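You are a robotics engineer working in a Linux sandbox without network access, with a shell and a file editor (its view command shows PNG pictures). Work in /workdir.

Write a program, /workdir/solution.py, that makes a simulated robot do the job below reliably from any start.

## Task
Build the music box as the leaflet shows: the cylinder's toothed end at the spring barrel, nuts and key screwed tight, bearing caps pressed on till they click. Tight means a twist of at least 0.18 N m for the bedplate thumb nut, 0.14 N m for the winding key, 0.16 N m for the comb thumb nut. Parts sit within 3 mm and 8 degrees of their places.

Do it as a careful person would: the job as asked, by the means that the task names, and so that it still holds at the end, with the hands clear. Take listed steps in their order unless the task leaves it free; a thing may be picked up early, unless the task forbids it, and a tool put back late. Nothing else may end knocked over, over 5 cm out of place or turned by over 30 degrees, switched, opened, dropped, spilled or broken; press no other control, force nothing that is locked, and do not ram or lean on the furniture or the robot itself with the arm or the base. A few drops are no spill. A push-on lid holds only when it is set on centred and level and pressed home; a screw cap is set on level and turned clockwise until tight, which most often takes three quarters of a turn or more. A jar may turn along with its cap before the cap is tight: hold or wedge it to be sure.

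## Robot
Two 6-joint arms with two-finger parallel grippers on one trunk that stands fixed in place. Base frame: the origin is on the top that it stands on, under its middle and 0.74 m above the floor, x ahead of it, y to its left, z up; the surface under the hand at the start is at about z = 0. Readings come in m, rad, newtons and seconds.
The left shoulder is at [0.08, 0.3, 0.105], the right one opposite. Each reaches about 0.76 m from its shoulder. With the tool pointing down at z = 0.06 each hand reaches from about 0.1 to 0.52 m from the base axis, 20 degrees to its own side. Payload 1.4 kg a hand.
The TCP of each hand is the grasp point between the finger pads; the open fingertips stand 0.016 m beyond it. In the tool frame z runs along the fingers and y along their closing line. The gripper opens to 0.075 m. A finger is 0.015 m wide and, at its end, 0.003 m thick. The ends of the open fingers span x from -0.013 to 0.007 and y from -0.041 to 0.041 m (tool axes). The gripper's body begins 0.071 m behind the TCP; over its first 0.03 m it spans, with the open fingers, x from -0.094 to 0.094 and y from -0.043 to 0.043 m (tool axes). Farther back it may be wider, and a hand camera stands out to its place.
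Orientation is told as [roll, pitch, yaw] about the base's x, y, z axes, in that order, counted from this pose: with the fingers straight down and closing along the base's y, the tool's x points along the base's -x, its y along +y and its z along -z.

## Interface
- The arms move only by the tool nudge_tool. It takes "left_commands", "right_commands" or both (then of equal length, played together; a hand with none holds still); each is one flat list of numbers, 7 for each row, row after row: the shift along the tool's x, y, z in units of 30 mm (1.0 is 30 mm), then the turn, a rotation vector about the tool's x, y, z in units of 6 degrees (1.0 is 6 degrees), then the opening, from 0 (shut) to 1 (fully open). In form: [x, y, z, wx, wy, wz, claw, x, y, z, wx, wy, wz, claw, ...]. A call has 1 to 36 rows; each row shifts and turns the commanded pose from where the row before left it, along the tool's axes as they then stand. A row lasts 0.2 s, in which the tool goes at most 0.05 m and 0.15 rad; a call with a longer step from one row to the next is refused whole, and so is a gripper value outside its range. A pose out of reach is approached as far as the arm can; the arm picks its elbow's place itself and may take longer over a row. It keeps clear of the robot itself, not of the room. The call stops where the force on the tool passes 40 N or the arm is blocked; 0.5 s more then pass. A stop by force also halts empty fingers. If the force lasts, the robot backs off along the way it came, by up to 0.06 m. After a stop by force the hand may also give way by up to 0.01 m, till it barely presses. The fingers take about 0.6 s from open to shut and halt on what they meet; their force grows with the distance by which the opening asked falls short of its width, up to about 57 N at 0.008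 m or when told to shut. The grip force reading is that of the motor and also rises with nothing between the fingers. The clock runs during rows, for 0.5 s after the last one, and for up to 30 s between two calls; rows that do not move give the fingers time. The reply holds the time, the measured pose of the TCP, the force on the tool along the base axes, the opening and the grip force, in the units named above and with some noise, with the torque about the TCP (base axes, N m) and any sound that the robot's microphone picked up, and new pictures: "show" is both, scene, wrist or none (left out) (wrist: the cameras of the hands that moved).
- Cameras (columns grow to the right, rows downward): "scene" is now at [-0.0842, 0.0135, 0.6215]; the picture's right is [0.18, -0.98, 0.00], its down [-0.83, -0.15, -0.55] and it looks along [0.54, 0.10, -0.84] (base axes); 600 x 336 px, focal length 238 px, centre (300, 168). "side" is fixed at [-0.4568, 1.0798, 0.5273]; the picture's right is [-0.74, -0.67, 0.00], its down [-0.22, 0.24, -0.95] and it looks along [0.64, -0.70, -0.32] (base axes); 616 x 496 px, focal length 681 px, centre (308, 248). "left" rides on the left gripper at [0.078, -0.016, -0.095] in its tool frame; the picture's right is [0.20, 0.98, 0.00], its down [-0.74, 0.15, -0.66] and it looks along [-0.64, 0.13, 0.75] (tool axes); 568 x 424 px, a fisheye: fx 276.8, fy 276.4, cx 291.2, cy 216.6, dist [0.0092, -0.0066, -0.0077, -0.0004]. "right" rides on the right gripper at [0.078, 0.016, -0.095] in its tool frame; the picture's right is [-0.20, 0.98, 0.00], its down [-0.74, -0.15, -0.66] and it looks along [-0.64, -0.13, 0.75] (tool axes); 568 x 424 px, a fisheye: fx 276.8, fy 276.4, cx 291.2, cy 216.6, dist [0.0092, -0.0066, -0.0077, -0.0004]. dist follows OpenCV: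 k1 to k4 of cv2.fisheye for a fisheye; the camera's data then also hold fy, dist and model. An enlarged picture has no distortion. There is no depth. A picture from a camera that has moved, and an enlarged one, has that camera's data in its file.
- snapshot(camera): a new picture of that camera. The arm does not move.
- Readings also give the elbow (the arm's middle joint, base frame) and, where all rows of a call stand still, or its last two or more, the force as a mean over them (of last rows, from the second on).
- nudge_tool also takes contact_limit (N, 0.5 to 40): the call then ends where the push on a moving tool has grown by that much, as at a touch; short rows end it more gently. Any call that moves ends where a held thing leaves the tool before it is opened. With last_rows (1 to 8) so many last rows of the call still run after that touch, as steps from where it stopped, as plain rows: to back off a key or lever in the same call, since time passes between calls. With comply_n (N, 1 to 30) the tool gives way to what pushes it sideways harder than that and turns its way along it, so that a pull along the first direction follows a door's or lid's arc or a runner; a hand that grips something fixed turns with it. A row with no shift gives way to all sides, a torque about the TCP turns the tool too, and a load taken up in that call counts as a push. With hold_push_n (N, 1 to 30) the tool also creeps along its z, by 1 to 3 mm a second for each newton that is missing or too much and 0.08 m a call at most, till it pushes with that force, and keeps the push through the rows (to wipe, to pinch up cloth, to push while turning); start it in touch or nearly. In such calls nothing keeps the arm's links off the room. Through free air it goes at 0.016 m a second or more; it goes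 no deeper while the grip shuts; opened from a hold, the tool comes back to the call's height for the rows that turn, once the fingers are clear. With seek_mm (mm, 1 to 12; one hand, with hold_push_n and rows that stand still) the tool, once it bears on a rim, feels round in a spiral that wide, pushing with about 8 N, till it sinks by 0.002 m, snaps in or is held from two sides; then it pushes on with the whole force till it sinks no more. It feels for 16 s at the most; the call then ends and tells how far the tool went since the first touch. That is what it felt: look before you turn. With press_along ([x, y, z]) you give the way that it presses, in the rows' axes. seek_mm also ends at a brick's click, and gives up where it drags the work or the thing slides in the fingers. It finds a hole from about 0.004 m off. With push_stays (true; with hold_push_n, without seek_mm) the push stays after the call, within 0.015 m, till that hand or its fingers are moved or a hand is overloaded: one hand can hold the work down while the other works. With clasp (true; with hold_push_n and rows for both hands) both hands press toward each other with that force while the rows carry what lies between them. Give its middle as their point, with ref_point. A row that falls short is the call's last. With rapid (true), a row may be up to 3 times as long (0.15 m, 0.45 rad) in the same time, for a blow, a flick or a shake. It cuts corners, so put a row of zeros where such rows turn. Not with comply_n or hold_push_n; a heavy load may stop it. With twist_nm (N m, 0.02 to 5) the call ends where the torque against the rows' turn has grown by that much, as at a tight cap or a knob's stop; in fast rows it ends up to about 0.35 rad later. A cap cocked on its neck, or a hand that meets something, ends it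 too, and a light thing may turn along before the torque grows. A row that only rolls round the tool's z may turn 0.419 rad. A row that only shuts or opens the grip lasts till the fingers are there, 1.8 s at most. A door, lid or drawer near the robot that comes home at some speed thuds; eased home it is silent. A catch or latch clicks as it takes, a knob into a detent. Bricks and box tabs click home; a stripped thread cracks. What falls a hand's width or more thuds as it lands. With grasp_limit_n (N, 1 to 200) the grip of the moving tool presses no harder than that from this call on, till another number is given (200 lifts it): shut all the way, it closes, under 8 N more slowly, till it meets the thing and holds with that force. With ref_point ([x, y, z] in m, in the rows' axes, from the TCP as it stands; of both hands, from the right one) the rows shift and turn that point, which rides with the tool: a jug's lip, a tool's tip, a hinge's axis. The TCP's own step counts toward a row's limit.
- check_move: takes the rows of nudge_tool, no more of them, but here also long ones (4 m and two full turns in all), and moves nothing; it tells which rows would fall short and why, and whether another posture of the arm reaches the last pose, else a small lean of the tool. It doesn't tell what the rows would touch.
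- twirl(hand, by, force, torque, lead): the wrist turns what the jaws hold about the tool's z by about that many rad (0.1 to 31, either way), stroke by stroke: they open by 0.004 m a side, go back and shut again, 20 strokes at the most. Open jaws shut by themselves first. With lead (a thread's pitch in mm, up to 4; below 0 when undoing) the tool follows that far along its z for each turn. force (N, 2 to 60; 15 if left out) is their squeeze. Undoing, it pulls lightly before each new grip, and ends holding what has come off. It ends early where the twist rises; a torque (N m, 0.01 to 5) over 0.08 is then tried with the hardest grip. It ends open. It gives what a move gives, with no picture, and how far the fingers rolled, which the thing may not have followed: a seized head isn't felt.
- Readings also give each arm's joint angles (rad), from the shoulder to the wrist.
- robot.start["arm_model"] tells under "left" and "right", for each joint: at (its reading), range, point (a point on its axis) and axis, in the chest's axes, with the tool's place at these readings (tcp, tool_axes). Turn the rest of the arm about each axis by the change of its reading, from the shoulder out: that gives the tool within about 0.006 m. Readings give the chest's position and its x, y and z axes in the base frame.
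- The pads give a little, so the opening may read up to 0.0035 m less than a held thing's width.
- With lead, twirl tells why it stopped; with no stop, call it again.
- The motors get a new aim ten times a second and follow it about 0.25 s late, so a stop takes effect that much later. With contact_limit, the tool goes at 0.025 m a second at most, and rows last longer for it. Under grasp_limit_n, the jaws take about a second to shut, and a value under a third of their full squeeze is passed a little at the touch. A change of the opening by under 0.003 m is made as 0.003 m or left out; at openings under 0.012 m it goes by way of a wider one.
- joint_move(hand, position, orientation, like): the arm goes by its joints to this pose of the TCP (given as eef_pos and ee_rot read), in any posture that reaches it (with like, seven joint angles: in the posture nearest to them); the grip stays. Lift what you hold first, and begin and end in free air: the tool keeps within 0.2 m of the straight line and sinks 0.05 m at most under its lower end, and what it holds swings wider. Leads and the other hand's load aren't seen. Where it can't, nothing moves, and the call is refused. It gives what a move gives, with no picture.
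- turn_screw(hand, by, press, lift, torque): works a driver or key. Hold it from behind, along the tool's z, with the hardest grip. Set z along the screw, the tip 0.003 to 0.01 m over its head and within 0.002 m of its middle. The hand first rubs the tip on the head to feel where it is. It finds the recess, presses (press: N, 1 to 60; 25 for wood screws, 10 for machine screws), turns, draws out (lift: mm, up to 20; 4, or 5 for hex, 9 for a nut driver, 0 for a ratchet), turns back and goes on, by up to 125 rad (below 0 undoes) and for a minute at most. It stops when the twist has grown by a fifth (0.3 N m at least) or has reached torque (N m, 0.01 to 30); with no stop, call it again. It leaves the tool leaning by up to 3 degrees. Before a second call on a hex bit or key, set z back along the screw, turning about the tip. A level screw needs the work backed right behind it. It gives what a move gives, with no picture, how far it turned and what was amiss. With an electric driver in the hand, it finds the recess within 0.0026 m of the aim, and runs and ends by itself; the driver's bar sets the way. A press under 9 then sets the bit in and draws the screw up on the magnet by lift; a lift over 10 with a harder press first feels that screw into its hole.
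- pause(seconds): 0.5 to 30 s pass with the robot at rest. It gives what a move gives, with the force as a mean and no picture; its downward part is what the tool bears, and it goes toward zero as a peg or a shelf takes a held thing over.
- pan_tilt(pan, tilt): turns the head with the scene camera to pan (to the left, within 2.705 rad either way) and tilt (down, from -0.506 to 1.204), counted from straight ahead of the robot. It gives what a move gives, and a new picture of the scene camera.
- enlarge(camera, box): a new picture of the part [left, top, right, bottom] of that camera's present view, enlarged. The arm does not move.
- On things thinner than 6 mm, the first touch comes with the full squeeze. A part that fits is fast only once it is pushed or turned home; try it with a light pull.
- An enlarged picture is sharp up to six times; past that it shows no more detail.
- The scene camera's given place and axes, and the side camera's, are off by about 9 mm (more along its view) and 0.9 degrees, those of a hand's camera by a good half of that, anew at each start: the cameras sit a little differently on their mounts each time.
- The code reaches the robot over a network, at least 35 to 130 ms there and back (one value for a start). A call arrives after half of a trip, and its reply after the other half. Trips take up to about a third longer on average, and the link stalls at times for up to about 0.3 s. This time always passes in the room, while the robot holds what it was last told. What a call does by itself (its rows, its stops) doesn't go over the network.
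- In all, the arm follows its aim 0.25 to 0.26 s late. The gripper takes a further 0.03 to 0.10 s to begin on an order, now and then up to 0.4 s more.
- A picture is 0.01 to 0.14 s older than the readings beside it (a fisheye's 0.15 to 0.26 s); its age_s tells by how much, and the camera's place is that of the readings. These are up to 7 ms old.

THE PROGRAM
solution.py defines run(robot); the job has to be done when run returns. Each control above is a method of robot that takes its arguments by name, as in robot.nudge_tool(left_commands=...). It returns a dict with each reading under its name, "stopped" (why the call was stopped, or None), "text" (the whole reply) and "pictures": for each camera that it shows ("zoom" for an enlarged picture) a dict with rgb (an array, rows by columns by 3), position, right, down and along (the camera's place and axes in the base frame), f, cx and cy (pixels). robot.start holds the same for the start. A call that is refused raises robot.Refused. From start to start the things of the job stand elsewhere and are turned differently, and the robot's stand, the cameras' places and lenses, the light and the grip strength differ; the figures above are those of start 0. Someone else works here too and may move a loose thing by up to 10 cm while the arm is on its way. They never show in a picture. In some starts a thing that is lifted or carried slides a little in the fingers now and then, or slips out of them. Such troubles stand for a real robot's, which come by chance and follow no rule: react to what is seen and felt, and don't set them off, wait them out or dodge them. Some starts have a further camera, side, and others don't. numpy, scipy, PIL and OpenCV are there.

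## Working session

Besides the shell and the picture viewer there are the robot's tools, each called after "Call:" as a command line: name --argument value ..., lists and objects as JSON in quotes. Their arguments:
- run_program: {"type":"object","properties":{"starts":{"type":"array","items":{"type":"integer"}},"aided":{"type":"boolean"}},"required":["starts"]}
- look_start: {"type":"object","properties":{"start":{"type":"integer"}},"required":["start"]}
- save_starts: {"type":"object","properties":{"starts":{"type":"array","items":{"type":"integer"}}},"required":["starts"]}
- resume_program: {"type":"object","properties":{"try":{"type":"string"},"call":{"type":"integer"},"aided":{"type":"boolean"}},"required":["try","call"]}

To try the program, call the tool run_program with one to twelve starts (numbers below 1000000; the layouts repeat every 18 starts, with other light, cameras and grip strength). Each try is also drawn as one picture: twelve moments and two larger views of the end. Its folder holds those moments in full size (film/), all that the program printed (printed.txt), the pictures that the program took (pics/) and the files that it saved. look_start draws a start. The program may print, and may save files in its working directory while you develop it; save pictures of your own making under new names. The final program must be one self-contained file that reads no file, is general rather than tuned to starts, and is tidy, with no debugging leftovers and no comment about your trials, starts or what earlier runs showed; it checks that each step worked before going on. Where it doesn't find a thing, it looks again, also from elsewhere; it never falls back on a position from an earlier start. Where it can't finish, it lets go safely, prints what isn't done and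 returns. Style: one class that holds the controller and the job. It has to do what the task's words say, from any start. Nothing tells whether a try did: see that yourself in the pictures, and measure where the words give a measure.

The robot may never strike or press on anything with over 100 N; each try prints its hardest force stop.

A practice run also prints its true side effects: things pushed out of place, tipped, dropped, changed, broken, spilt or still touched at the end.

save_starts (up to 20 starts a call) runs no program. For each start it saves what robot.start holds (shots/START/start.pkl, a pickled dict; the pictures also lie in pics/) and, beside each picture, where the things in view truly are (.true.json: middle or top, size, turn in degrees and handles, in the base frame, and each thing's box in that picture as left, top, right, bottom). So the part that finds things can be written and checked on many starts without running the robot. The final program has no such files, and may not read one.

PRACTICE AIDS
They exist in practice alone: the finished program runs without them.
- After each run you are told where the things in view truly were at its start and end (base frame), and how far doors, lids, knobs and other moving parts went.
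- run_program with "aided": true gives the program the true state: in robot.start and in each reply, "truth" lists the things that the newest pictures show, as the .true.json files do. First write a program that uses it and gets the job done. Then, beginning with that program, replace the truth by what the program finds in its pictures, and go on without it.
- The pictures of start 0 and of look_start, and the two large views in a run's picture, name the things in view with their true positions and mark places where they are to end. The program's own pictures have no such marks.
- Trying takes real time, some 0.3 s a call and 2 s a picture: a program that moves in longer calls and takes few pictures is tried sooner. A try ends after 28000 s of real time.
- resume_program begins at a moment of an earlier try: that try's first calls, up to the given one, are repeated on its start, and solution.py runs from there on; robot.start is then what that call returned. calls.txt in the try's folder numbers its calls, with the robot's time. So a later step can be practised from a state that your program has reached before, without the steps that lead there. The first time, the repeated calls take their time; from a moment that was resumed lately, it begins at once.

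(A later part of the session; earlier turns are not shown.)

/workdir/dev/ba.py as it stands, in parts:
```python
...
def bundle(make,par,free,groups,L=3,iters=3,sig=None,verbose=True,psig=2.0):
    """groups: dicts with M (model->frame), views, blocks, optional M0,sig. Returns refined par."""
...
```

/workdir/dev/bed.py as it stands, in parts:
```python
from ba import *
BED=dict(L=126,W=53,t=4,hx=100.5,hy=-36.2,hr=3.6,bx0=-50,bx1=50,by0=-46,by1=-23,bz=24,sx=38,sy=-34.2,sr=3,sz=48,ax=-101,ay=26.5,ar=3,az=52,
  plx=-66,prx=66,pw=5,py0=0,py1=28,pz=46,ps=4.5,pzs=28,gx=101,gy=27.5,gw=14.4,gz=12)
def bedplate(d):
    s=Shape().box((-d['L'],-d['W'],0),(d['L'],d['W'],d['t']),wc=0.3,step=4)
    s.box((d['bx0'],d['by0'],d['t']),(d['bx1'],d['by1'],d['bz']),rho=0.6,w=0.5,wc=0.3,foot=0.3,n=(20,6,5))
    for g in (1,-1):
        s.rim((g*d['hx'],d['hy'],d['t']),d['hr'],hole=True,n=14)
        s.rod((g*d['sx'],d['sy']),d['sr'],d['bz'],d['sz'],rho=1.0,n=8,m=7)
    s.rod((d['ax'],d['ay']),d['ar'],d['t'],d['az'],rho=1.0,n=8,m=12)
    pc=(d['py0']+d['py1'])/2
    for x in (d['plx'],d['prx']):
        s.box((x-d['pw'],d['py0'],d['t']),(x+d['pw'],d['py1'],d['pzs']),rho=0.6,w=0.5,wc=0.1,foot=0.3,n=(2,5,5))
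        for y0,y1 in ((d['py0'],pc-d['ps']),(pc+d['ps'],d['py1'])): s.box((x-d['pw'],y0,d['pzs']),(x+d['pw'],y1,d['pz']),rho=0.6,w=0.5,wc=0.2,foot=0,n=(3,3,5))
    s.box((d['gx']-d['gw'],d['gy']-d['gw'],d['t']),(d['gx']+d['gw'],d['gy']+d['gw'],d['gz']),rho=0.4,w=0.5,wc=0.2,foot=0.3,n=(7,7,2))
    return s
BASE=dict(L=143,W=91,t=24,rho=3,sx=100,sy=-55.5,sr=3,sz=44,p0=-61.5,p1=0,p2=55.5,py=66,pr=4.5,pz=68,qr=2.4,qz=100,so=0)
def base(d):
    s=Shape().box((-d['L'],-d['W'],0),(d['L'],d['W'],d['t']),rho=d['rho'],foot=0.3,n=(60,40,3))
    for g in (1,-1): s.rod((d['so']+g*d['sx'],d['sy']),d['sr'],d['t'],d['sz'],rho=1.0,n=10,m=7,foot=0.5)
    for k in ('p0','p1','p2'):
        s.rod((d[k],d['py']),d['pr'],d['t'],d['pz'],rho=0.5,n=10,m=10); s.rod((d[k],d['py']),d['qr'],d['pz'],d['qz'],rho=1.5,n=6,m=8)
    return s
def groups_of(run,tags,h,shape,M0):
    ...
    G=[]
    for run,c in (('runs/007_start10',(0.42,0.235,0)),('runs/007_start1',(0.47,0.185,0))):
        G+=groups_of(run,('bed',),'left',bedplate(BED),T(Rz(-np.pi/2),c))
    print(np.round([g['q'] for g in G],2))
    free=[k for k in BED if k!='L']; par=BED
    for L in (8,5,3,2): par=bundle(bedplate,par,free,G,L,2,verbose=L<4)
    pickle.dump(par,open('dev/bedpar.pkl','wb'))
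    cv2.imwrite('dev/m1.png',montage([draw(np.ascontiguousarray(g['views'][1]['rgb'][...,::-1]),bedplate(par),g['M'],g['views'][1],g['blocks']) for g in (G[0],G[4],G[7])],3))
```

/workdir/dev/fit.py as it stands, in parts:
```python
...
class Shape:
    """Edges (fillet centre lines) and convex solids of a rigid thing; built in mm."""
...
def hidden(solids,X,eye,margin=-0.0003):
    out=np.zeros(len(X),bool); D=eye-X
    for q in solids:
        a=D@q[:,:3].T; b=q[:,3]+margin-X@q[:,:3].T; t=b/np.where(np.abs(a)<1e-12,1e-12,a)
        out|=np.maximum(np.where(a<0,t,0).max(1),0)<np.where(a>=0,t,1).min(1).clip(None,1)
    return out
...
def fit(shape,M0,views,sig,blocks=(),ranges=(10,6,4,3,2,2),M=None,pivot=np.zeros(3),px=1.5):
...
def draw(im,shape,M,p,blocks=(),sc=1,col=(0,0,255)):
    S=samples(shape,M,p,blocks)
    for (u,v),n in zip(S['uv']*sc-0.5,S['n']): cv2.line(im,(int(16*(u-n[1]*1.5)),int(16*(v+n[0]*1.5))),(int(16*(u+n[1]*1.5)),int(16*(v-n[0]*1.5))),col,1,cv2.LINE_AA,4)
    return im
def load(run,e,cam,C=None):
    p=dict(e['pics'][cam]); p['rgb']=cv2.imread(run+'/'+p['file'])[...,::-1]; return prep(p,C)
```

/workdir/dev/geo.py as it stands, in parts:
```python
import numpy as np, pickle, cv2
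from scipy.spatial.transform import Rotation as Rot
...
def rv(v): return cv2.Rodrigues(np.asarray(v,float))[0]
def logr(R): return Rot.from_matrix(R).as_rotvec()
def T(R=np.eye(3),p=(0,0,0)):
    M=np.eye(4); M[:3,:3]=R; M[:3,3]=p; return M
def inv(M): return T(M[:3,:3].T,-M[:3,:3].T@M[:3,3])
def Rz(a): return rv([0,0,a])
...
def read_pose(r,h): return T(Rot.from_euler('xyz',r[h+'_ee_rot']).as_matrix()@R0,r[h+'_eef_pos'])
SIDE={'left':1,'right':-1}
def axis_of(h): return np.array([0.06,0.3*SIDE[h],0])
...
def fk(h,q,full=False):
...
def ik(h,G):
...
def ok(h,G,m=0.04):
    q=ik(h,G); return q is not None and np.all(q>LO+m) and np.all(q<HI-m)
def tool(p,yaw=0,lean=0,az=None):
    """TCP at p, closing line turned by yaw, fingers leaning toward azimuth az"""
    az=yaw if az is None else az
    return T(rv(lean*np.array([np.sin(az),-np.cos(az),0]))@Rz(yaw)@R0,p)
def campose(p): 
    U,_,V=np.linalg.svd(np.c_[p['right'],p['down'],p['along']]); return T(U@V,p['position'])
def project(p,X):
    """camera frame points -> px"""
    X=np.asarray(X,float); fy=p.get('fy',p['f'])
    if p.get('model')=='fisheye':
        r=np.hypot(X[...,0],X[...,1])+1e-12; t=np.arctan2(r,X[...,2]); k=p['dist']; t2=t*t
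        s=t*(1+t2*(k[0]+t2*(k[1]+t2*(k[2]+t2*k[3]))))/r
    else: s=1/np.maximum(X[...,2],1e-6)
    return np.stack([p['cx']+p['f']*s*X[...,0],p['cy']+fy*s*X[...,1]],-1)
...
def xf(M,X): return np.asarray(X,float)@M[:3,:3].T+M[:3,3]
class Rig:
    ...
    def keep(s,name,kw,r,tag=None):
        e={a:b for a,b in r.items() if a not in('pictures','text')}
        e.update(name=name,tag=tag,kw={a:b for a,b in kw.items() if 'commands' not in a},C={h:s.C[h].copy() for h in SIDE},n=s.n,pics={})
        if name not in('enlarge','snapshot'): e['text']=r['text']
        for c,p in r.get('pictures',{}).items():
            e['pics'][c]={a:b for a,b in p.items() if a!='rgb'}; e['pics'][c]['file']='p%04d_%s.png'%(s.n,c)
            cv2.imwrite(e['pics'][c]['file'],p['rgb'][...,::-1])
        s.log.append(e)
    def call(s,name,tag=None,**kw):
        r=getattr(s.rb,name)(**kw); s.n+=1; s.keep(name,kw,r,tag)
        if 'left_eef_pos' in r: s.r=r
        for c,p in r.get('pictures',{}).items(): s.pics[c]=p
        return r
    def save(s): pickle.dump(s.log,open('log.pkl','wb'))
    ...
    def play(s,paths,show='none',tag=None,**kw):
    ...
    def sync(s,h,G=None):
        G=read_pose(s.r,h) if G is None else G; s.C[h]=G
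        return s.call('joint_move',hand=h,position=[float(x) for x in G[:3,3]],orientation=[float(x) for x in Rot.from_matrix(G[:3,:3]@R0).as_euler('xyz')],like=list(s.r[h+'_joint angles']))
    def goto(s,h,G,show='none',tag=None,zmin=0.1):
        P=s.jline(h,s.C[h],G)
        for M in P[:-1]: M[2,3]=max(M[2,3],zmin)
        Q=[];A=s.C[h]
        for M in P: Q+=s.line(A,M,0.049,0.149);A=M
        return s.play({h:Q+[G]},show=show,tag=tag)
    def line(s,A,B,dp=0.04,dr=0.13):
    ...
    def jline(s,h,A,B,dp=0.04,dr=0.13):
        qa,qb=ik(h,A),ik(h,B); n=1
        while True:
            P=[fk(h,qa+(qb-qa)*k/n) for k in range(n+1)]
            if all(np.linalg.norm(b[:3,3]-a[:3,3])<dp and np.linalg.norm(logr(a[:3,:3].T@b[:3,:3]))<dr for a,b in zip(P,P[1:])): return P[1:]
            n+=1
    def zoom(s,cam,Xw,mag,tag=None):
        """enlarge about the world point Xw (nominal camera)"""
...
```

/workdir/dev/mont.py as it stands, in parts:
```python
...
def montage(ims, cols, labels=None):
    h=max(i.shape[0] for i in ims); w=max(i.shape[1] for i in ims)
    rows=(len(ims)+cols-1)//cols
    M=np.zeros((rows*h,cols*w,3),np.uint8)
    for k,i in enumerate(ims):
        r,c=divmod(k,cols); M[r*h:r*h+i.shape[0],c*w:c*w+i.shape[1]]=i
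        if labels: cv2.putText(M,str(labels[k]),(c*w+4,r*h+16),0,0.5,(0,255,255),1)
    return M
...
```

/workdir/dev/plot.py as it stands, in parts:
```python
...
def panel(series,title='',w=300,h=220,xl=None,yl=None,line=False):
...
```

View /workdir/dev/m1.png

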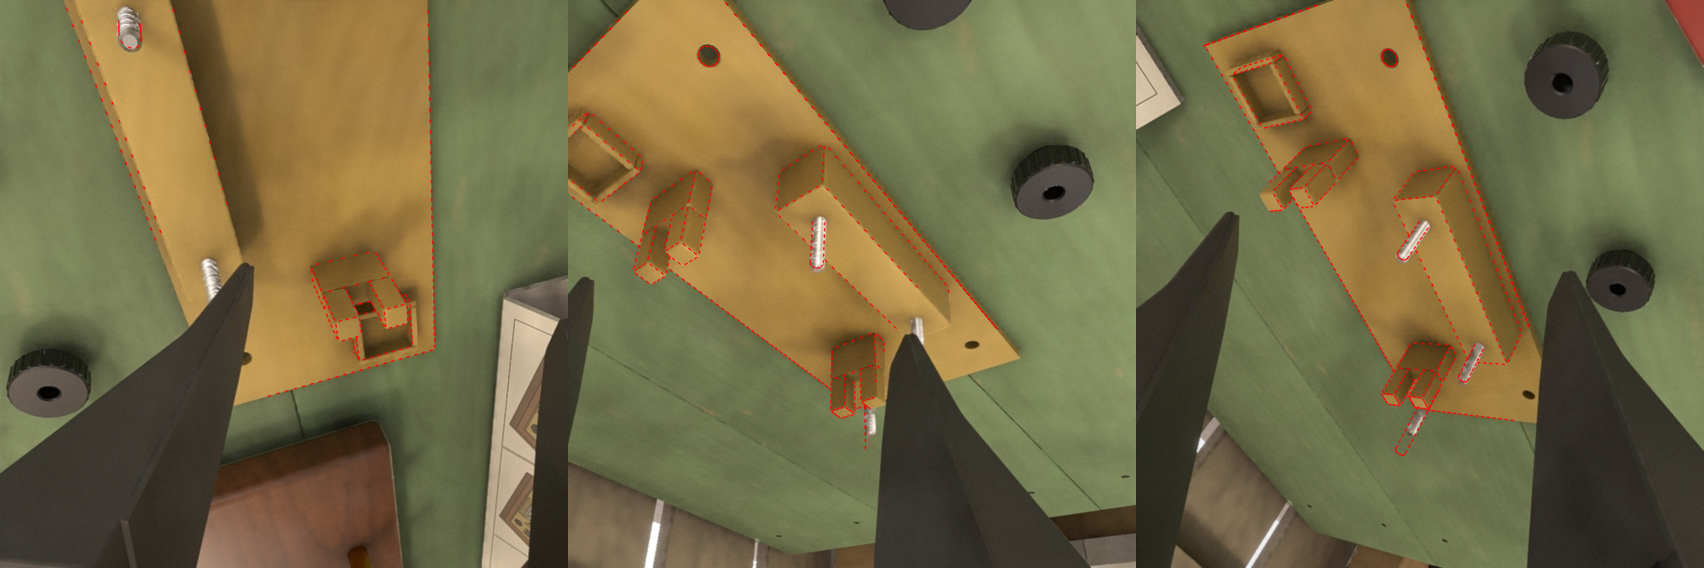

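```bash
cd /workdir; python3 - <<'E'
s=open('dev/bed.py').read()
s=s.replace("BED=dict(L=126,W=53,t=4,hx=100.5,hy=-36.2,hr=3.6,bx0=-50,bx1=50,by0=-46,by1=-23,bz=24,sx=38,sy=-34.2,sr=3,sz=48,ax=-101,ay=26.5,ar=3,az=52,\n  plx=-66,prx=66,pw=5,py0=0,py1=28,pz=46,ps=4.5,pzs=28,gx=101,gy=27.5,gw=14.4,gz=12)",
"BED=dict(L=126,W=53,t=0,hx=100,hy=-37,hr=3.4,bx0=-50,bx1=50,by0=-48,by1=-26,bz=23,sx=37,sy=-37,sr=2.8,sz=46,ax=-100,ay=26,ar=3,az=38,\n  plx=-66,prx=66,pw=5,py0=-0.7,py1=27,pz=40,ps=4.7,pzs=23,gx=100,gy=26,gw=14.4,gz=8)")
s=s.replace("s=Shape().box((-d['L'],-d['W'],0),(d['L'],d['W'],d['t']),wc=0.3,step=4)","s=Shape().box((-d['L'],-d['W'],-4),(d['L'],d['W'],d['t']),wc=1.0,foot=0,n=(60,26,0))")
s=s.replace("free=[k for k in BED if k!='L']","free=[k for k in BED if k not in('L','t')]").replace("(0.42,0.235,0)","(0.42,0.235,0.004)").replace("(0.47,0.185,0)","(0.47,0.185,0.004)")
s=s[:s.index("    pickle.dump(par")]+'''    pickle.dump(par,open('dev/bedpar.pkl','wb'))
    def crop(g,sh,X,sc=4,r=50):
        p=g['views'][1]; u,v=project(p,xf(inv(p['C'])@g['M'],np.array(X)*1e-3)).astype(int)
        if not(r<u<568-r and r<v<568-r) or hidden(g['blocks'],xf(g['M'],np.array([X])*1e-3),p['C'][:3,3])[0]: return None
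        im=draw(cv2.resize(p['rgb'][...,::-1],None,fx=sc,fy=sc,interpolation=cv2.INTER_CUBIC),sh,g['M'],p,g['blocks'],sc)
        return p['f']/np.linalg.norm(xf(g['M'],np.array(X)*1e-3)-p['C'][:3,3]),im[(v-r)*sc:(v+r)*sc,(u-r)*sc:(u+r)*sc]
    def best(G,sh,X,n): return [c[1] for c in sorted([c for c in [crop(g,sh,X) for g in G if len(g['views'])>1] if c],key=lambda c:-c[0])[:n]]
    sh=bedplate(par); ims=best(G,sh,(-100,26,20),1)+best(G,sh,(37,-37,35),1)+best(G,sh,(66,13,28),2)+best(G,sh,(100,26,4),1)
    B=[]
    for run,c in (('runs/007_start10',(0.343,-0.055,0)),('runs/007_start1',(0.38,-0.10,0))):
        B+=groups_of(run,('base',),'right',base(BASE),T(Rz(-np.pi/2),c))
    print(np.round([g['q'] for g in B],2)); B=[g for g in B if g['q']>0.5]
    free=[k for k in BASE if k not in('sx',)]; par=BASE
    for L in (8,5,3,2): par=bundle(base,par,free,B,L,2,verbose=L<4)
    pickle.dump(par,open('dev/basepar.pkl','wb'))
    sh=base(par); ims+=best(B,sh,(100,-55,35),1)+best(B,sh,(0,66,80),2)
    cv2.imwrite('dev/m1.png',montage(ims,4))
'''
open('dev/bed.py','w').write(s)
E
time python3 dev/bed.py
```

```text
[0.91 0.84 0.82 0.85 0.85 0.79 0.83 0.78 0.86 0.85 0.76 0.84 0.85 0.89
 0.86 0.75 0.88 0.74 0.87 0.86 0.86 0.86 0.78 0.8  0.92 0.85 0.78 0.73
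 0.74 0.81 0.85 0.88 0.8  0.79 0.78 0.81 0.74 0.79 0.83 0.8  0.81 0.83
 0.89 0.81 0.77 0.84 0.77 0.8  0.83 0.86 0.79 0.8  0.78 0.83 0.79 0.78
 0.8  0.76 0.81 0.8 ]
mad 0.37 W=53.05(0.05) hx=99.92(0.05) hy=-36.89(0.06) hr=3.38(0.03) bx0=-49.85(0.10) bx1=50.00(0.11) by0=-48.03(0.09) by1=-26.03(0.09) bz=22.78(0.12) sx=37.02(0.04) sy=-36.94(0.10) sr=2.30(0.03) sz=45.03(0.17) ax=-101.02(0.07) ay=27.21(0.12) ar=3.18(0.05) az=33.98(0.28) plx=-65.89(0.06) prx=66.11(0.07) pw=4.84(0.04) py0=-0.78(0.12) py1=26.91(0.12) pz=39.92(0.11) ps=4.72(0.08) pzs=20.26(0.49) gx=99.66(0.09) gy=25.62(0.17) gw=13.13(0.08) gz=7.81(0.19)
mad 0.32 W=53.04(0.04) hx=99.92(0.05) hy=-36.89(0.06) hr=3.37(0.03) bx0=-49.83(0.10) bx1=50.04(0.11) by0=-48.00(0.09) by1=-26.01(0.09) bz=22.72(0.11) sx=37.02(0.04) sy=-36.90(0.10) sr=2.32(0.03) sz=44.82(0.17) ax=-101.01(0.07) ay=27.27(0.11) ar=3.22(0.05) az=33.62(0.26) plx=-65.89(0.06) prx=66.11(0.07) pw=4.82(0.04) py0=-0.81(0.12) py1=26.93(0.12) pz=39.91(0.11) ps=4.70(0.08) pzs=20.04(0.45) gx=99.65(0.09) gy=25.62(0.16) gw=13.15(0.08) gz=7.76(0.19)
[0.56 0.29 0.39 0.38 0.3  0.55 0.46 0.45 0.67 0.55 0.44 0.28 0.71 0.53
 0.5  0.46 0.42 0.31 0.56 0.49 0.39 0.32 0.2  0.54 0.48 0.6  0.53 0.6
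 0.27 0.49 0.66 0.52 0.6  0.72 0.6  0.64 0.56 0.48 0.48 0.73 0.46 0.55
 0.49 0.64 0.42 0.68 0.52 0.72]
mad 0.27 L=145.47(0.88) W=92.77(1.10) t=22.99(0.99) rho=5.40(1.61) sy=-56.33(1.09) sr=2.71(0.06) sz=42.19(0.99) p0=-61.64(0.74) p1=0.48(0.71) p2=56.55(0.70) py=68.34(1.11) pr=5.67(0.05) pz=67.62(1.00) qr=2.39(0.04) qz=96.75(1.04) so=0.36(0.71)
mad 0.25 L=145.61(0.85) W=92.74(1.11) t=22.69(0.98) rho=5.72(1.63) sy=-56.37(1.09) sr=2.67(0.06) sz=42.06(0.98) p0=-61.45(0.72) p1=0.67(0.69) p2=56.75(0.68) py=68.28(1.11) pr=5.67(0.04) pz=67.50(0.99) qr=2.40(0.04) qz=96.32(1.03) so=0.54(0.69)
real	0m22.941s
user	0m22.304s
sys	0m1.132s
```

View /workdir/dev/m1.png

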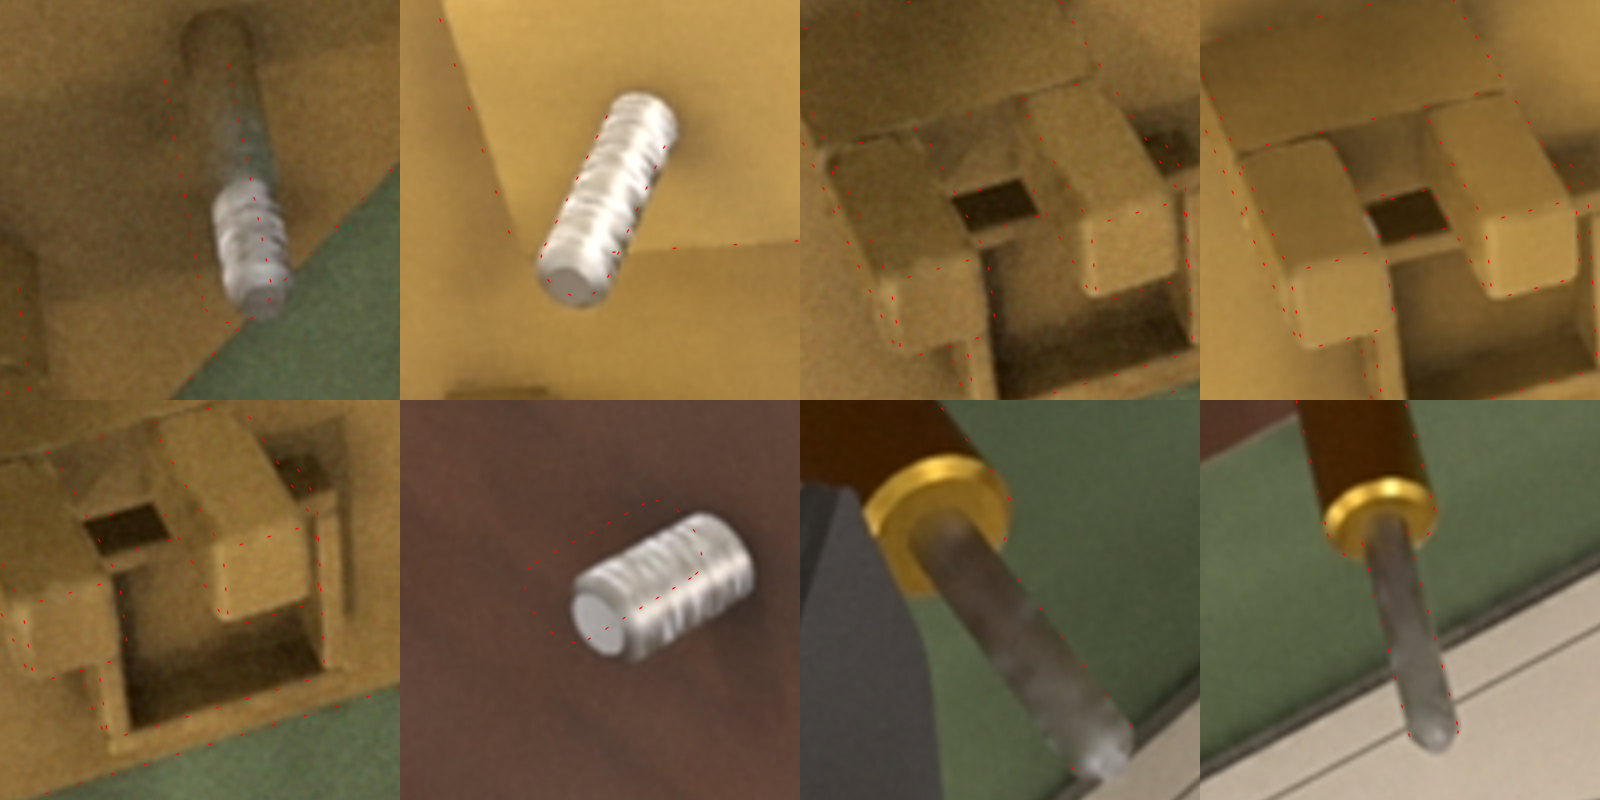

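```bash
cd /workdir
cat > dev/a5.py <<'E'
import sys; sys.path.insert(0,'dev')
from bed import *
par=pickle.load(open('dev/bedpar.pkl','rb')); sh=bedplate(par); out={}
for run,c in (('runs/007_start10',(0.42,0.235,0.004)),('runs/007_start1',(0.47,0.185,0.004))):
    G=groups_of(run,('bed','lash'),'left',sh,T(Rz(-np.pi/2),c)); o=[]
    for g in G:
        M,q,cov=fit(sh,g['M'],g['views'],[.01]*3+[.1]*3,g['blocks'],ranges=(3,2,2))
        o.append(dict(B=inv(g['views'][0]['C'])@M,C=g['views'][0]['C'],tool=read_pose(g['e'],'left'),cmd=g['e']['C']['left'],tag=g['tag'],q=q,sd=np.sqrt(np.diag(cov)),c=c,F=g['e']['left_wrist_force']))
    out[run]=o
pickle.dump(out,open('dev/calib1.pkl','wb'))
E
python3 dev/a5.py
cat > dev/a6.py <<'E'
import sys; sys.path.insert(0,'dev')
from geo import *; from plot import *
from scipy.optimize import least_squares
np.set_printoptions(precision=1,suppress=True,linewidth=170)
D=pickle.load(open('dev/calib1.pkl','rb')); h='left'
def grav(q):
    M,J,P,A=fk(h,q,True)
    coms=[(1.4,(P[1]+P[2])/2),(1.0,(P[2]+P[3])/2),(0.45,P[3]*.5+P[4]*.5),(0.4,P[4]),(0.8,xf(M,[-0.04,0,-0.09]))]
    first=[1,2,3,4,5]; tau=np.zeros(6)
    for (m,c),k in zip(coms,first):
        for j in range(k+1): tau[j]+=A[j]@np.cross(c-P[j],[0,0,-9.81*m])
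    return tau
ims=[]
for run,o in D.items():
    mount=inv(o[0]['tool'])@o[0]['C']; Q=[ik(h,g['C']@inv(mount)) for g in o]; Qc=[ik(h,g['cmd']) for g in o]; tau=[grav(q) for q in Q]
    print(run,'sd',np.median([g['sd'] for g in o],0)*1e3, 'mount var',np.std([(inv(g['tool'])@g['C'])[:3,3] for g in o],0)*1e3)
    for mode in ('none','off','flex','flex+lash'):
        def res(x,pr=True):
            Bw=T(Rz(-np.pi/2+x[2]),np.array(o[0]['c'])+[x[0],x[1],x[3]]); m=mount@T(rv(x[7:10]),x[4:7]); r=[]
            for g,q,qc,t in zip(o,Q,Qc,tau):
                dq=x[10:16]*(mode!='none')+x[16:22]*t*('flex' in mode)+x[22:28]*np.tanh((qc-q)/0.004)*('lash' in mode)
                E=fk(h,q+dq)@m@g['B']; r.append(np.r_[(E[:3,3]-Bw[:3,3])*1e3,logr(E[:3,:3]@Bw[:3,:3].T)*1e3])
            r=np.array(r)
            return np.r_[(r/[1,1,1,4,4,4]).ravel(),x/np.r_[.0005,.0005,.005,.001,[.005]*3,[.01]*3,[.08]*6,[.05]*6,[.02]*6]] if pr else r
        f=least_squares(res,np.zeros(28),loss='soft_l1'); r=res(f.x,False); x=f.x*1e3
        print(mode,'rms',r[:30].std(0),'lash part',r[30:].std(0)); print('   bed',x[:4],'mount',x[4:10],'off',x[10:16],'flex',x[16:22],'lash',x[22:])
E
python3 dev/a6.py
```

```text
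runs/007_start10 sd [0.2 0.4 0.4 5.7 4.1 3.5] mount var [0.5 0.4 0.2]
none rms [ 2.8  4.9  3.7 39.6 23.8 14. ] lash part [1.2 2.  1.5 4.6 4.8 6.3]
   bed [ 5.4 -1.6 10.   4.7] mount [  5.   11.   -7.4  57.9 -14.5  56.8] off [0. 0. 0. 0. 0. 0.] flex [0. 0. 0. 0. 0. 0.] lash [0. 0. 0. 0. 0. 0.]
off rms [ 1.7  1.8  1.   6.   8.  14.7] lash part [1.2 1.9 1.4 4.6 4.7 6.3]
   bed [-16.2   0.2  -3.3   0.2] mount [  2.6   5.1 -16.5   4.7   3.1   2. ] off [ -6.8  -0.2  43.1  18.5   2.1 -57.4] flex [0. 0. 0. 0. 0. 0.] lash [0. 0. 0. 0. 0. 0.]
flex rms [ 1.8  1.9  0.9  5.2  7.  14.4] lash part [1.2 1.9 1.4 4.6 4.8 6.3]
   bed [-12.1   0.2  -2.5  -0.3] mount [  2.7   0.3 -11.6   5.2   2.8   1.9] off [ -5.2  18.9  -0.5  40.1   3.1 -58.1] flex [  0.   -1.5   1.4  11.6  26.2 100.9] lash [0. 0. 0. 0. 0. 0.]
flex+lash rms [1.4 1.6 0.7 4.3 7.2 6.7] lash part [0.9 1.3 1.1 3.2 3.3 5.2]
   bed [-12.3   0.2  -4.8  -0.5] mount [ 2.7 -0.3 -9.6  5.7  3.5  2.5] off [ -4.4   7.6 -20.5  48.2   4.2 -52.9] flex [-0.  -0.5  4.8  6.1 10.3 16.4] lash [-3.4 -1.8 -1.1 -2.6 -3.9 -9.7]
runs/007_start1 sd [0.2 0.4 0.4 5.9 4.3 3.5] mount var [0.5 0.3 0.2]
none rms [ 3.3  4.7  3.6 32.4 31.5 23.5] lash part [ 2.5  3.8  3.   6.3  8.3 10.4]
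   bed [ 3.6 -6.4  1.2  8.2] mount [-6.1  8.8 -6.6 43.8 23.9 37.2] off [0. 0. 0. 0. 0. 0.] flex [0. 0. 0. 0. 0. 0.] lash [0. 0. 0. 0. 0. 0.]
off rms [ 2.1  2.8  1.3 10.5 10.5 26.8] lash part [ 2.5  3.6  2.8  6.4  8.3 10.4]
   bed [-18.1   0.3  -2.5   0.2] mount [ -1.6   6.8 -15.6   1.5   5.4   6.3] off [-4.9 -8.6 73.1 -5.3 11.2 -7.1] flex [0. 0. 0. 0. 0. 0.] lash [0. 0. 0. 0. 0. 0.]
flex rms [ 2.3  3.   1.2  8.6  7.6 21. ] lash part [ 2.4  3.8  2.8  6.3  8.1 10.4]
   bed [-7.2  0.3 -2.8 -0.8] mount [-1.2  0.7 -8.6  3.6  4.6  5.5] off [  1.9  54.2  -4.9  28.1  12.5 -14.1] flex [  -0.    -3.8    0.6   22.    29.3 1842. ] lash [0. 0. 0. 0. 0. 0.]
flex+lash rms [ 2.   1.9  1.2  7.6  7.1 12.6] lash part [ 2.1  3.2  2.6  4.8  7.  10.2]
   bed [-5.8  0.3 -3.4 -1.3] mount [-1.3 -1.5 -4.7  1.6  5.7  6.4] off [  4.4  44.8 -45.1  44.6  13.3  -4.6] flex [-0.  -2.7  5.6 16.2 -4.3 69.5] lash [ -3.6  -1.5  -0.6  -3.4  -5.5 -17.9]
```

```bash
cd /workdir; cat > dev/a7.py <<'E'
import sys; sys.path.insert(0,'dev')
from geo import *; from plot import *
np.set_printoptions(precision=1,suppress=True,linewidth=170,floatmode='fixed')
D=pickle.load(open('dev/calib1.pkl','rb')); h='left'; ims=[]
for (run,o),mx in zip(D.items(),([2.7,0,-3,5.5,3.2,2.2],[-1.3,0,-3,1.6,5.5,6.3])):
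    mount=inv(o[0]['tool'])@o[0]['C']; mx=np.array(mx)*1e-3; m=mount@T(rv(mx[3:]),mx[:3]); Bw=T(Rz(-np.pi/2),o[0]['c'])
    Q=np.array([ik(h,g['C']@inv(mount)) for g in o]); Qt=np.array([ik(h,Bw@inv(g['B'])@inv(m)) for g in o]); Qc=np.array([ik(h,g['cmd']) for g in o])
    for i in range(30,len(o)): print(o[i]['tag'],'read',(Q[i]-Q[30])*1e3,'err',(Qt[i]-Q[i]-(Qt[30]-Q[30]))*1e3) if run.endswith('1') else 0
    for j in range(6):
        s=np.sign(Qc-Q)[:30,j]; ims.append(panel([(Q[:30,j][s==k],(Qt-Q)[:30,j][s==k]*1e3) for k in (1,-1)],f'J{j+1} err vs q'))
cv2.imwrite('dev/m1.png',montage(ims,6))
E
python3 dev/a7.py
```

```text
lash read [0.0 0.0 0.0 0.0 0.0 0.0] err [0.0 0.0 0.0 0.0 0.0 0.0]
lash0 read [47.2 -0.4 -1.5 -0.4  0.9  4.4] err [-17.5   0.2  -1.0  -0.3   2.2  21.7]
lash0 read [ 5.6 -0.7 -2.5  0.1  3.1  8.5] err [15.1  0.1  0.1 -1.6  3.8 21.4]
lash0 read [-47.1   0.1  -4.3  -0.2   2.5  10.1] err [27.0 -0.6  2.3 -3.5  3.6 18.0]
lash0 read [-6.1  0.5 -7.4 -3.8  2.8  8.4] err [-19.0  -1.1   4.7  -2.3   1.8  18.6]
lash1 read [-7.2 50.7 -6.7 -6.5  2.9  9.4] err [ -1.4 -10.5  -3.6   0.6   4.1  20.7]
lash1 read [ -7.2  49.2 -11.1  -3.8   3.9   9.3] err [-1.9  2.3  0.7 -2.5  3.7 21.6]
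lash1 read [ -6.1 -14.1 -14.1  -2.0   4.0   8.8] err [-0.4 23.5  4.3 -4.9  0.6 17.7]
lash1 read [ -6.6  -1.5 -12.2  -4.7   4.1   9.2] err [ -0.2 -11.1   2.1  -2.3   0.9  18.4]
lash2 read [-5.9 -1.7 19.3 -5.6  2.9  8.6] err [-1.9  0.3 -7.7 -1.0  3.6 20.4]
lash2 read [-5.7  2.6 -3.8 -6.8  3.7  8.8] err [-2.3 -1.5 13.3 -1.6  3.3 21.0]
lash2 read [ -5.4   2.9 -55.2  -7.1   3.5   9.3] err [-1.4 -0.8 15.6 -2.6  2.3 18.7]
lash2 read [ -5.4   2.8 -35.1  -7.6   3.4   9.1] err [-0.7 -1.1 -8.7 -3.6  1.4 17.7]
lash3 read [ -5.9   2.8 -33.4  21.1   3.3   9.2] err [ -2.3   0.2  -1.5 -11.1   4.4  21.6]
lash3 read [ -4.8   3.2 -33.3   2.4   3.1   8.6] err [-1.3 -0.6  0.7  9.8  2.4 19.6]
lash3 read [ -5.7   2.5 -31.6 -46.1   4.4  10.0] err [-0.4 -0.7  1.7  0.0  1.1 17.4]
lash3 read [ -5.9   3.8 -33.0 -26.8   4.3   9.8] err [ -0.1   0.5  -1.1 -10.5   1.1  18.1]
lash4 read [ -4.9   2.8 -30.5 -23.6  42.9   9.2] err [ -0.8   0.6  -1.8  -1.4 -16.5  18.6]
lash4 read [ -4.7   3.4 -31.0 -23.1  22.2   9.3] err [-0.5 -1.8  2.1 -4.5 17.2 17.4]
lash4 read [ -4.6   2.9 -29.5 -23.1 -25.1   8.9] err [-0.4 -0.5  0.6 -3.1 20.1 17.9]
lash4 read [ -4.2   3.2 -30.2 -22.2  -6.3   9.3] err [-1.3  0.8 -0.5 -2.5 -6.1 18.9]
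lash5 read [ -4.1   3.4 -28.6 -23.8   0.5  49.6] err [-0.7 -0.5 -0.2 -2.1  0.9  2.6]
lash5 read [ -4.2   3.9 -29.6 -23.0   0.3  35.9] err [-1.1 -0.5  0.8 -3.2  1.9 26.9]
lash5 read [ -4.0   4.4 -29.3 -19.4   0.7  -9.0] err [-1.7 -0.4 -0.1 -4.3  2.6 38.5]
lash5 read [ -4.4   3.7 -28.2 -19.7   1.0   0.7] err [-1.0  0.3 -1.0 -1.7  2.3 10.4]
```

View /workdir/dev/m1.png

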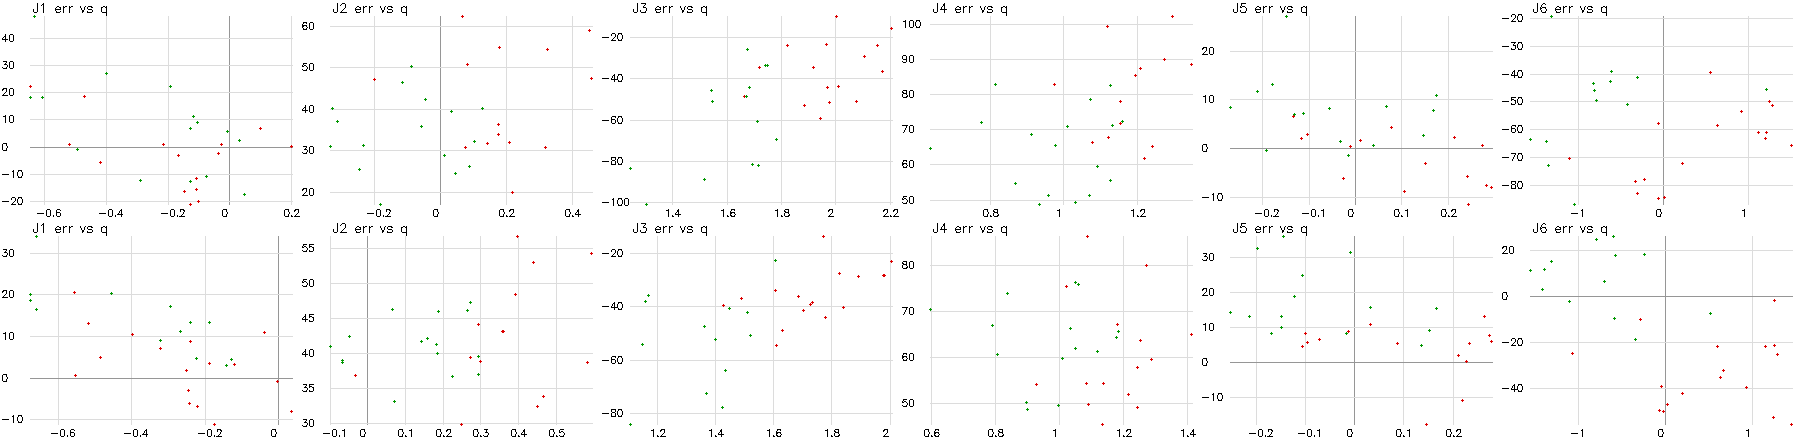

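```bash
cd /workdir
python3 - <<'E'
s=open('/workdir/dev/geo.py').read()
s=s.replace("return s.play({h:Q+[G]},show=show,tag=tag)","return s.play({h:Q+[G]*4},show=show,tag=tag)")
s=s.replace("r=getattr(s.rb,name)(**kw); s.n+=1; s.keep(name,kw,r,tag)","t=time.time(); r=getattr(s.rb,name)(**kw); s.n+=1; s.keep(name,kw,r,tag); s.log[-1]['real']=time.time()-t")
s=s.replace("import numpy as np, pickle, cv2","import numpy as np, pickle, cv2, time")
open('/workdir/dev/geo.py','w').write(s)
E
cat > solution.py <<'E'
import sys,json,glob; sys.path.insert(0,'/workdir/dev')
from geo import *
def run(robot):
    s=Rig(robot); rng=np.random.default_rng(2)
    bed=np.array([t for t in robot.start['truth'] if t['name']=='bedplate'][0]['centre'])*[1,1,0]
    base=np.array([0.343,-0.055,0]) if bed[1]>0.2 else np.array([0.38,-0.10,0])
    mount={h:inv(read_pose(robot.start,h))@campose(robot.start['pictures'][h]) for h in SIDE}
    def sample(h,c,zlo,dz=0.06,cone=0.88):
        for k in range(100000):
            d=c-axis_of(h); az=np.arctan2(d[1],d[0])
            G=tool(c*[1,1,0]+[rng.uniform(-.14,.03),rng.uniform(-.12,.12),rng.uniform(zlo,zlo+dz)],az+rng.uniform(-1.9,1.9),rng.uniform(0,0.6),az+rng.uniform(-.7,.7))
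            if not ok(h,G,0.08) or ik(h,G)[2]>2.25: continue
            v=xf(inv(G@mount[h]),c); v/=np.linalg.norm(v)
            if v[2]>cone and v[1]<-0.08: return G
    s.sync('left',s.C['left'].copy()); s.sync('right',s.C['right'].copy())
    loc=lambda o,x,y,z:o+np.array([y,-x,z])*1e-3
    for i in range(24): s.goto('left',sample('left',bed,0.095),show='wrist',tag='bed')
    for X in [(-100,26,25),(-66,13,35),(66,13,35),(100,26,10),(37,-37,40),(-100,-37,4)]:
        for k in range(3):
            c=loc(bed,*X); s.goto('left',sample('left',c,0.095,0.01,0.96),show='wrist',tag='bed'); s.zoom('left',c,5,tag='bed')
    G=tool(bed+[-0.07,0,0.10],0,0.2); s.goto('left',G,show='wrist',tag='lash'); q=ik('left',G)
    for j in range(6):
        for e in (0.05,0.0,-0.05,0.0):
            d=np.zeros(6); d[j]=e; P=s.jline('left',s.C['left'],fk('left',q+d)); s.play({'left':P+P[-1:]*4},show='wrist',tag='lash%d'%j)
    s.goto('left',tool([0.3,0.4,0.15],0,0))
    for i in range(18): s.goto('right',sample('right',base,0.135),show='wrist',tag='base',zmin=0.135)
    for X in [(100,-56,35),(-100,-56,35),(56,68,75),(0,68,75),(-62,68,75)]:
        for k in range(3):
            c=loc(base,*X); G=sample('right',c,0.135,0.01,0.94)
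            if G is not None: s.goto('right',G,show='wrist',tag='base',zmin=0.135); s.zoom('right',c,4,tag='base')
    s.save()
E
```

```text
(no output)
```

Call:
run_program --starts '[10,1]' --aided true

```text
start 10: the program ran to its end; ended at 314 s after 136 calls; force stops 0; side effects: none; picture: runs/008_start10/film.png
truly, at the start (base frame, m): bedplate middle [0.42, 0.235, 0.026], turned -90.0 degrees; spring barrel middle [0.237, 0.283, 0.012], turned -107.0 degrees; pinned cylinder middle [0.387, -0.27, 0.018], turned 11.0 degrees; steel comb middle [0.567, -0.518, 0.006], turned -130.0 degrees; governor middle [0.254, -0.254, 0.024], turned 174.0 degrees; governor fan middle [0.316, -0.346, 0.007], turned 149.0 degrees; large bell middle [0.111, -0.148, 0.013], turned -29.0 degrees; middle bell middle [0.355, -0.453, 0.013], turned 106.0 degrees; small bell middle [0.183, -0.319, 0.013], turned 101.0 degrees; bedplate thumb nut middle [0.314, 0.153, 0.009], turned -11.0 degrees; bedplate thumb nut middle [0.313, 0.245, 0.009], turned -92.0 degrees; winding key middle [0.167, 0.089, 0.007], turned 45.0 degrees; bearing cap middle [0.267, 0.148, 0.008], turned 20.0 degrees; bearing cap middle [0.153, 0.21, 0.008], turned 117.0 degrees; comb thumb nut middle [0.464, -0.38, 0.009], turned 18.0 degrees; comb thumb nut middle [0.13, -0.436, 0.009], turned -96.0 degrees
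truly, at the end (base frame, m): bedplate middle [0.42, 0.235, 0.026], turned -90.0 degrees; spring barrel middle [0.237, 0.283, 0.012], turned -107.0 degrees; pinned cylinder middle [0.387, -0.27, 0.018], turned 11.0 degrees; steel comb middle [0.567, -0.518, 0.006], turned -130.0 degrees; governor middle [0.254, -0.254, 0.024], turned 174.0 degrees; governor fan middle [0.316, -0.346, 0.007], turned 149.0 degrees; large bell middle [0.111, -0.148, 0.013], turned -29.0 degrees; middle bell middle [0.355, -0.453, 0.013], turned 106.0 degrees; small bell middle [0.183, -0.319, 0.013], turned 101.0 degrees; bedplate thumb nut middle [0.267, 0.24, 0.009], turned -8.0 degrees; bedplate thumb nut middle [0.313, 0.245, 0.009], turned -92.0 degrees; winding key middle [0.167, 0.089, 0.007], turned 45.0 degrees; bearing cap middle [0.267, 0.148, 0.008], turned 20.0 degrees; bearing cap middle [0.153, 0.21, 0.008], turned 117.0 degrees; comb thumb nut middle [0.464, -0.38, 0.009], turned 18.0 degrees; comb thumb nut middle [0.13, -0.436, 0.009], turned -96.0 degrees

start 1: the program ran to its end; ended at 306 s after 136 calls; force stops 0; side effects: none; picture: runs/008_start1/film.png
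truly, at the start (base frame, m): bedplate middle [0.47, 0.185, 0.026], turned -90.0 degrees; spring barrel middle [0.357, 0.214, 0.012], turned -37.0 degrees; pinned cylinder middle [0.602, -0.415, 0.018], turned 150.0 degrees; steel comb middle [0.379, -0.365, 0.006], turned -16.0 degrees; governor middle [0.4, -0.509, 0.024], turned 58.0 degrees; governor fan middle [0.399, -0.435, 0.007], turned -154.0 degrees; large bell middle [0.237, 0.03, 0.013], turned -16.0 degrees; middle bell middle [0.244, -0.421, 0.013], turned 1.0 degrees; small bell middle [0.255, -0.164, 0.013], turned -24.0 degrees; bedplate thumb nut middle [0.306, 0.08, 0.009], turned 108.0 degrees; bedplate thumb nut middle [0.269, 0.126, 0.009], turned 83.0 degrees; winding key middle [0.078, -0.01, 0.007], turned 98.0 degrees; bearing cap middle [0.2, 0.145, 0.008], turned 24.0 degrees; bearing cap middle [0.372, 0.316, 0.008], turned 85.0 degrees; comb thumb nut middle [0.455, -0.431, 0.009], turned 52.0 degrees; comb thumb nut middle [0.536, -0.512, 0.009], turned 25.0 degrees
truly, at the end (base frame, m): bedplate middle [0.47, 0.185, 0.026], turned -90.0 degrees; spring barrel middle [0.357, 0.214, 0.012], turned -37.0 degrees; pinned cylinder middle [0.602, -0.415, 0.018], turned 150.0 degrees; steel comb middle [0.379, -0.365, 0.006], turned -16.0 degrees; governor middle [0.4, -0.509, 0.024], turned 58.0 degrees; governor fan middle [0.399, -0.435, 0.007], turned -154.0 degrees; large bell middle [0.237, 0.03, 0.013], turned -16.0 degrees; middle bell middle [0.244, -0.421, 0.013], turned 1.0 degrees; small bell middle [0.255, -0.164, 0.013], turned -24.0 degrees; bedplate thumb nut middle [0.306, 0.08, 0.009], turned 108.0 degrees; bedplate thumb nut middle [0.269, 0.126, 0.009], turned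 83.0 degrees; winding key middle [0.078, -0.01, 0.007], turned 98.0 degrees; bearing cap middle [0.2, 0.145, 0.008], turned 24.0 degrees; bearing cap middle [0.372, 0.316, 0.008], turned 85.0 degrees; comb thumb nut middle [0.455, -0.431, 0.009], turned 52.0 degrees; comb thumb nut middle [0.536, -0.512, 0.009], turned 25.0 degrees
```

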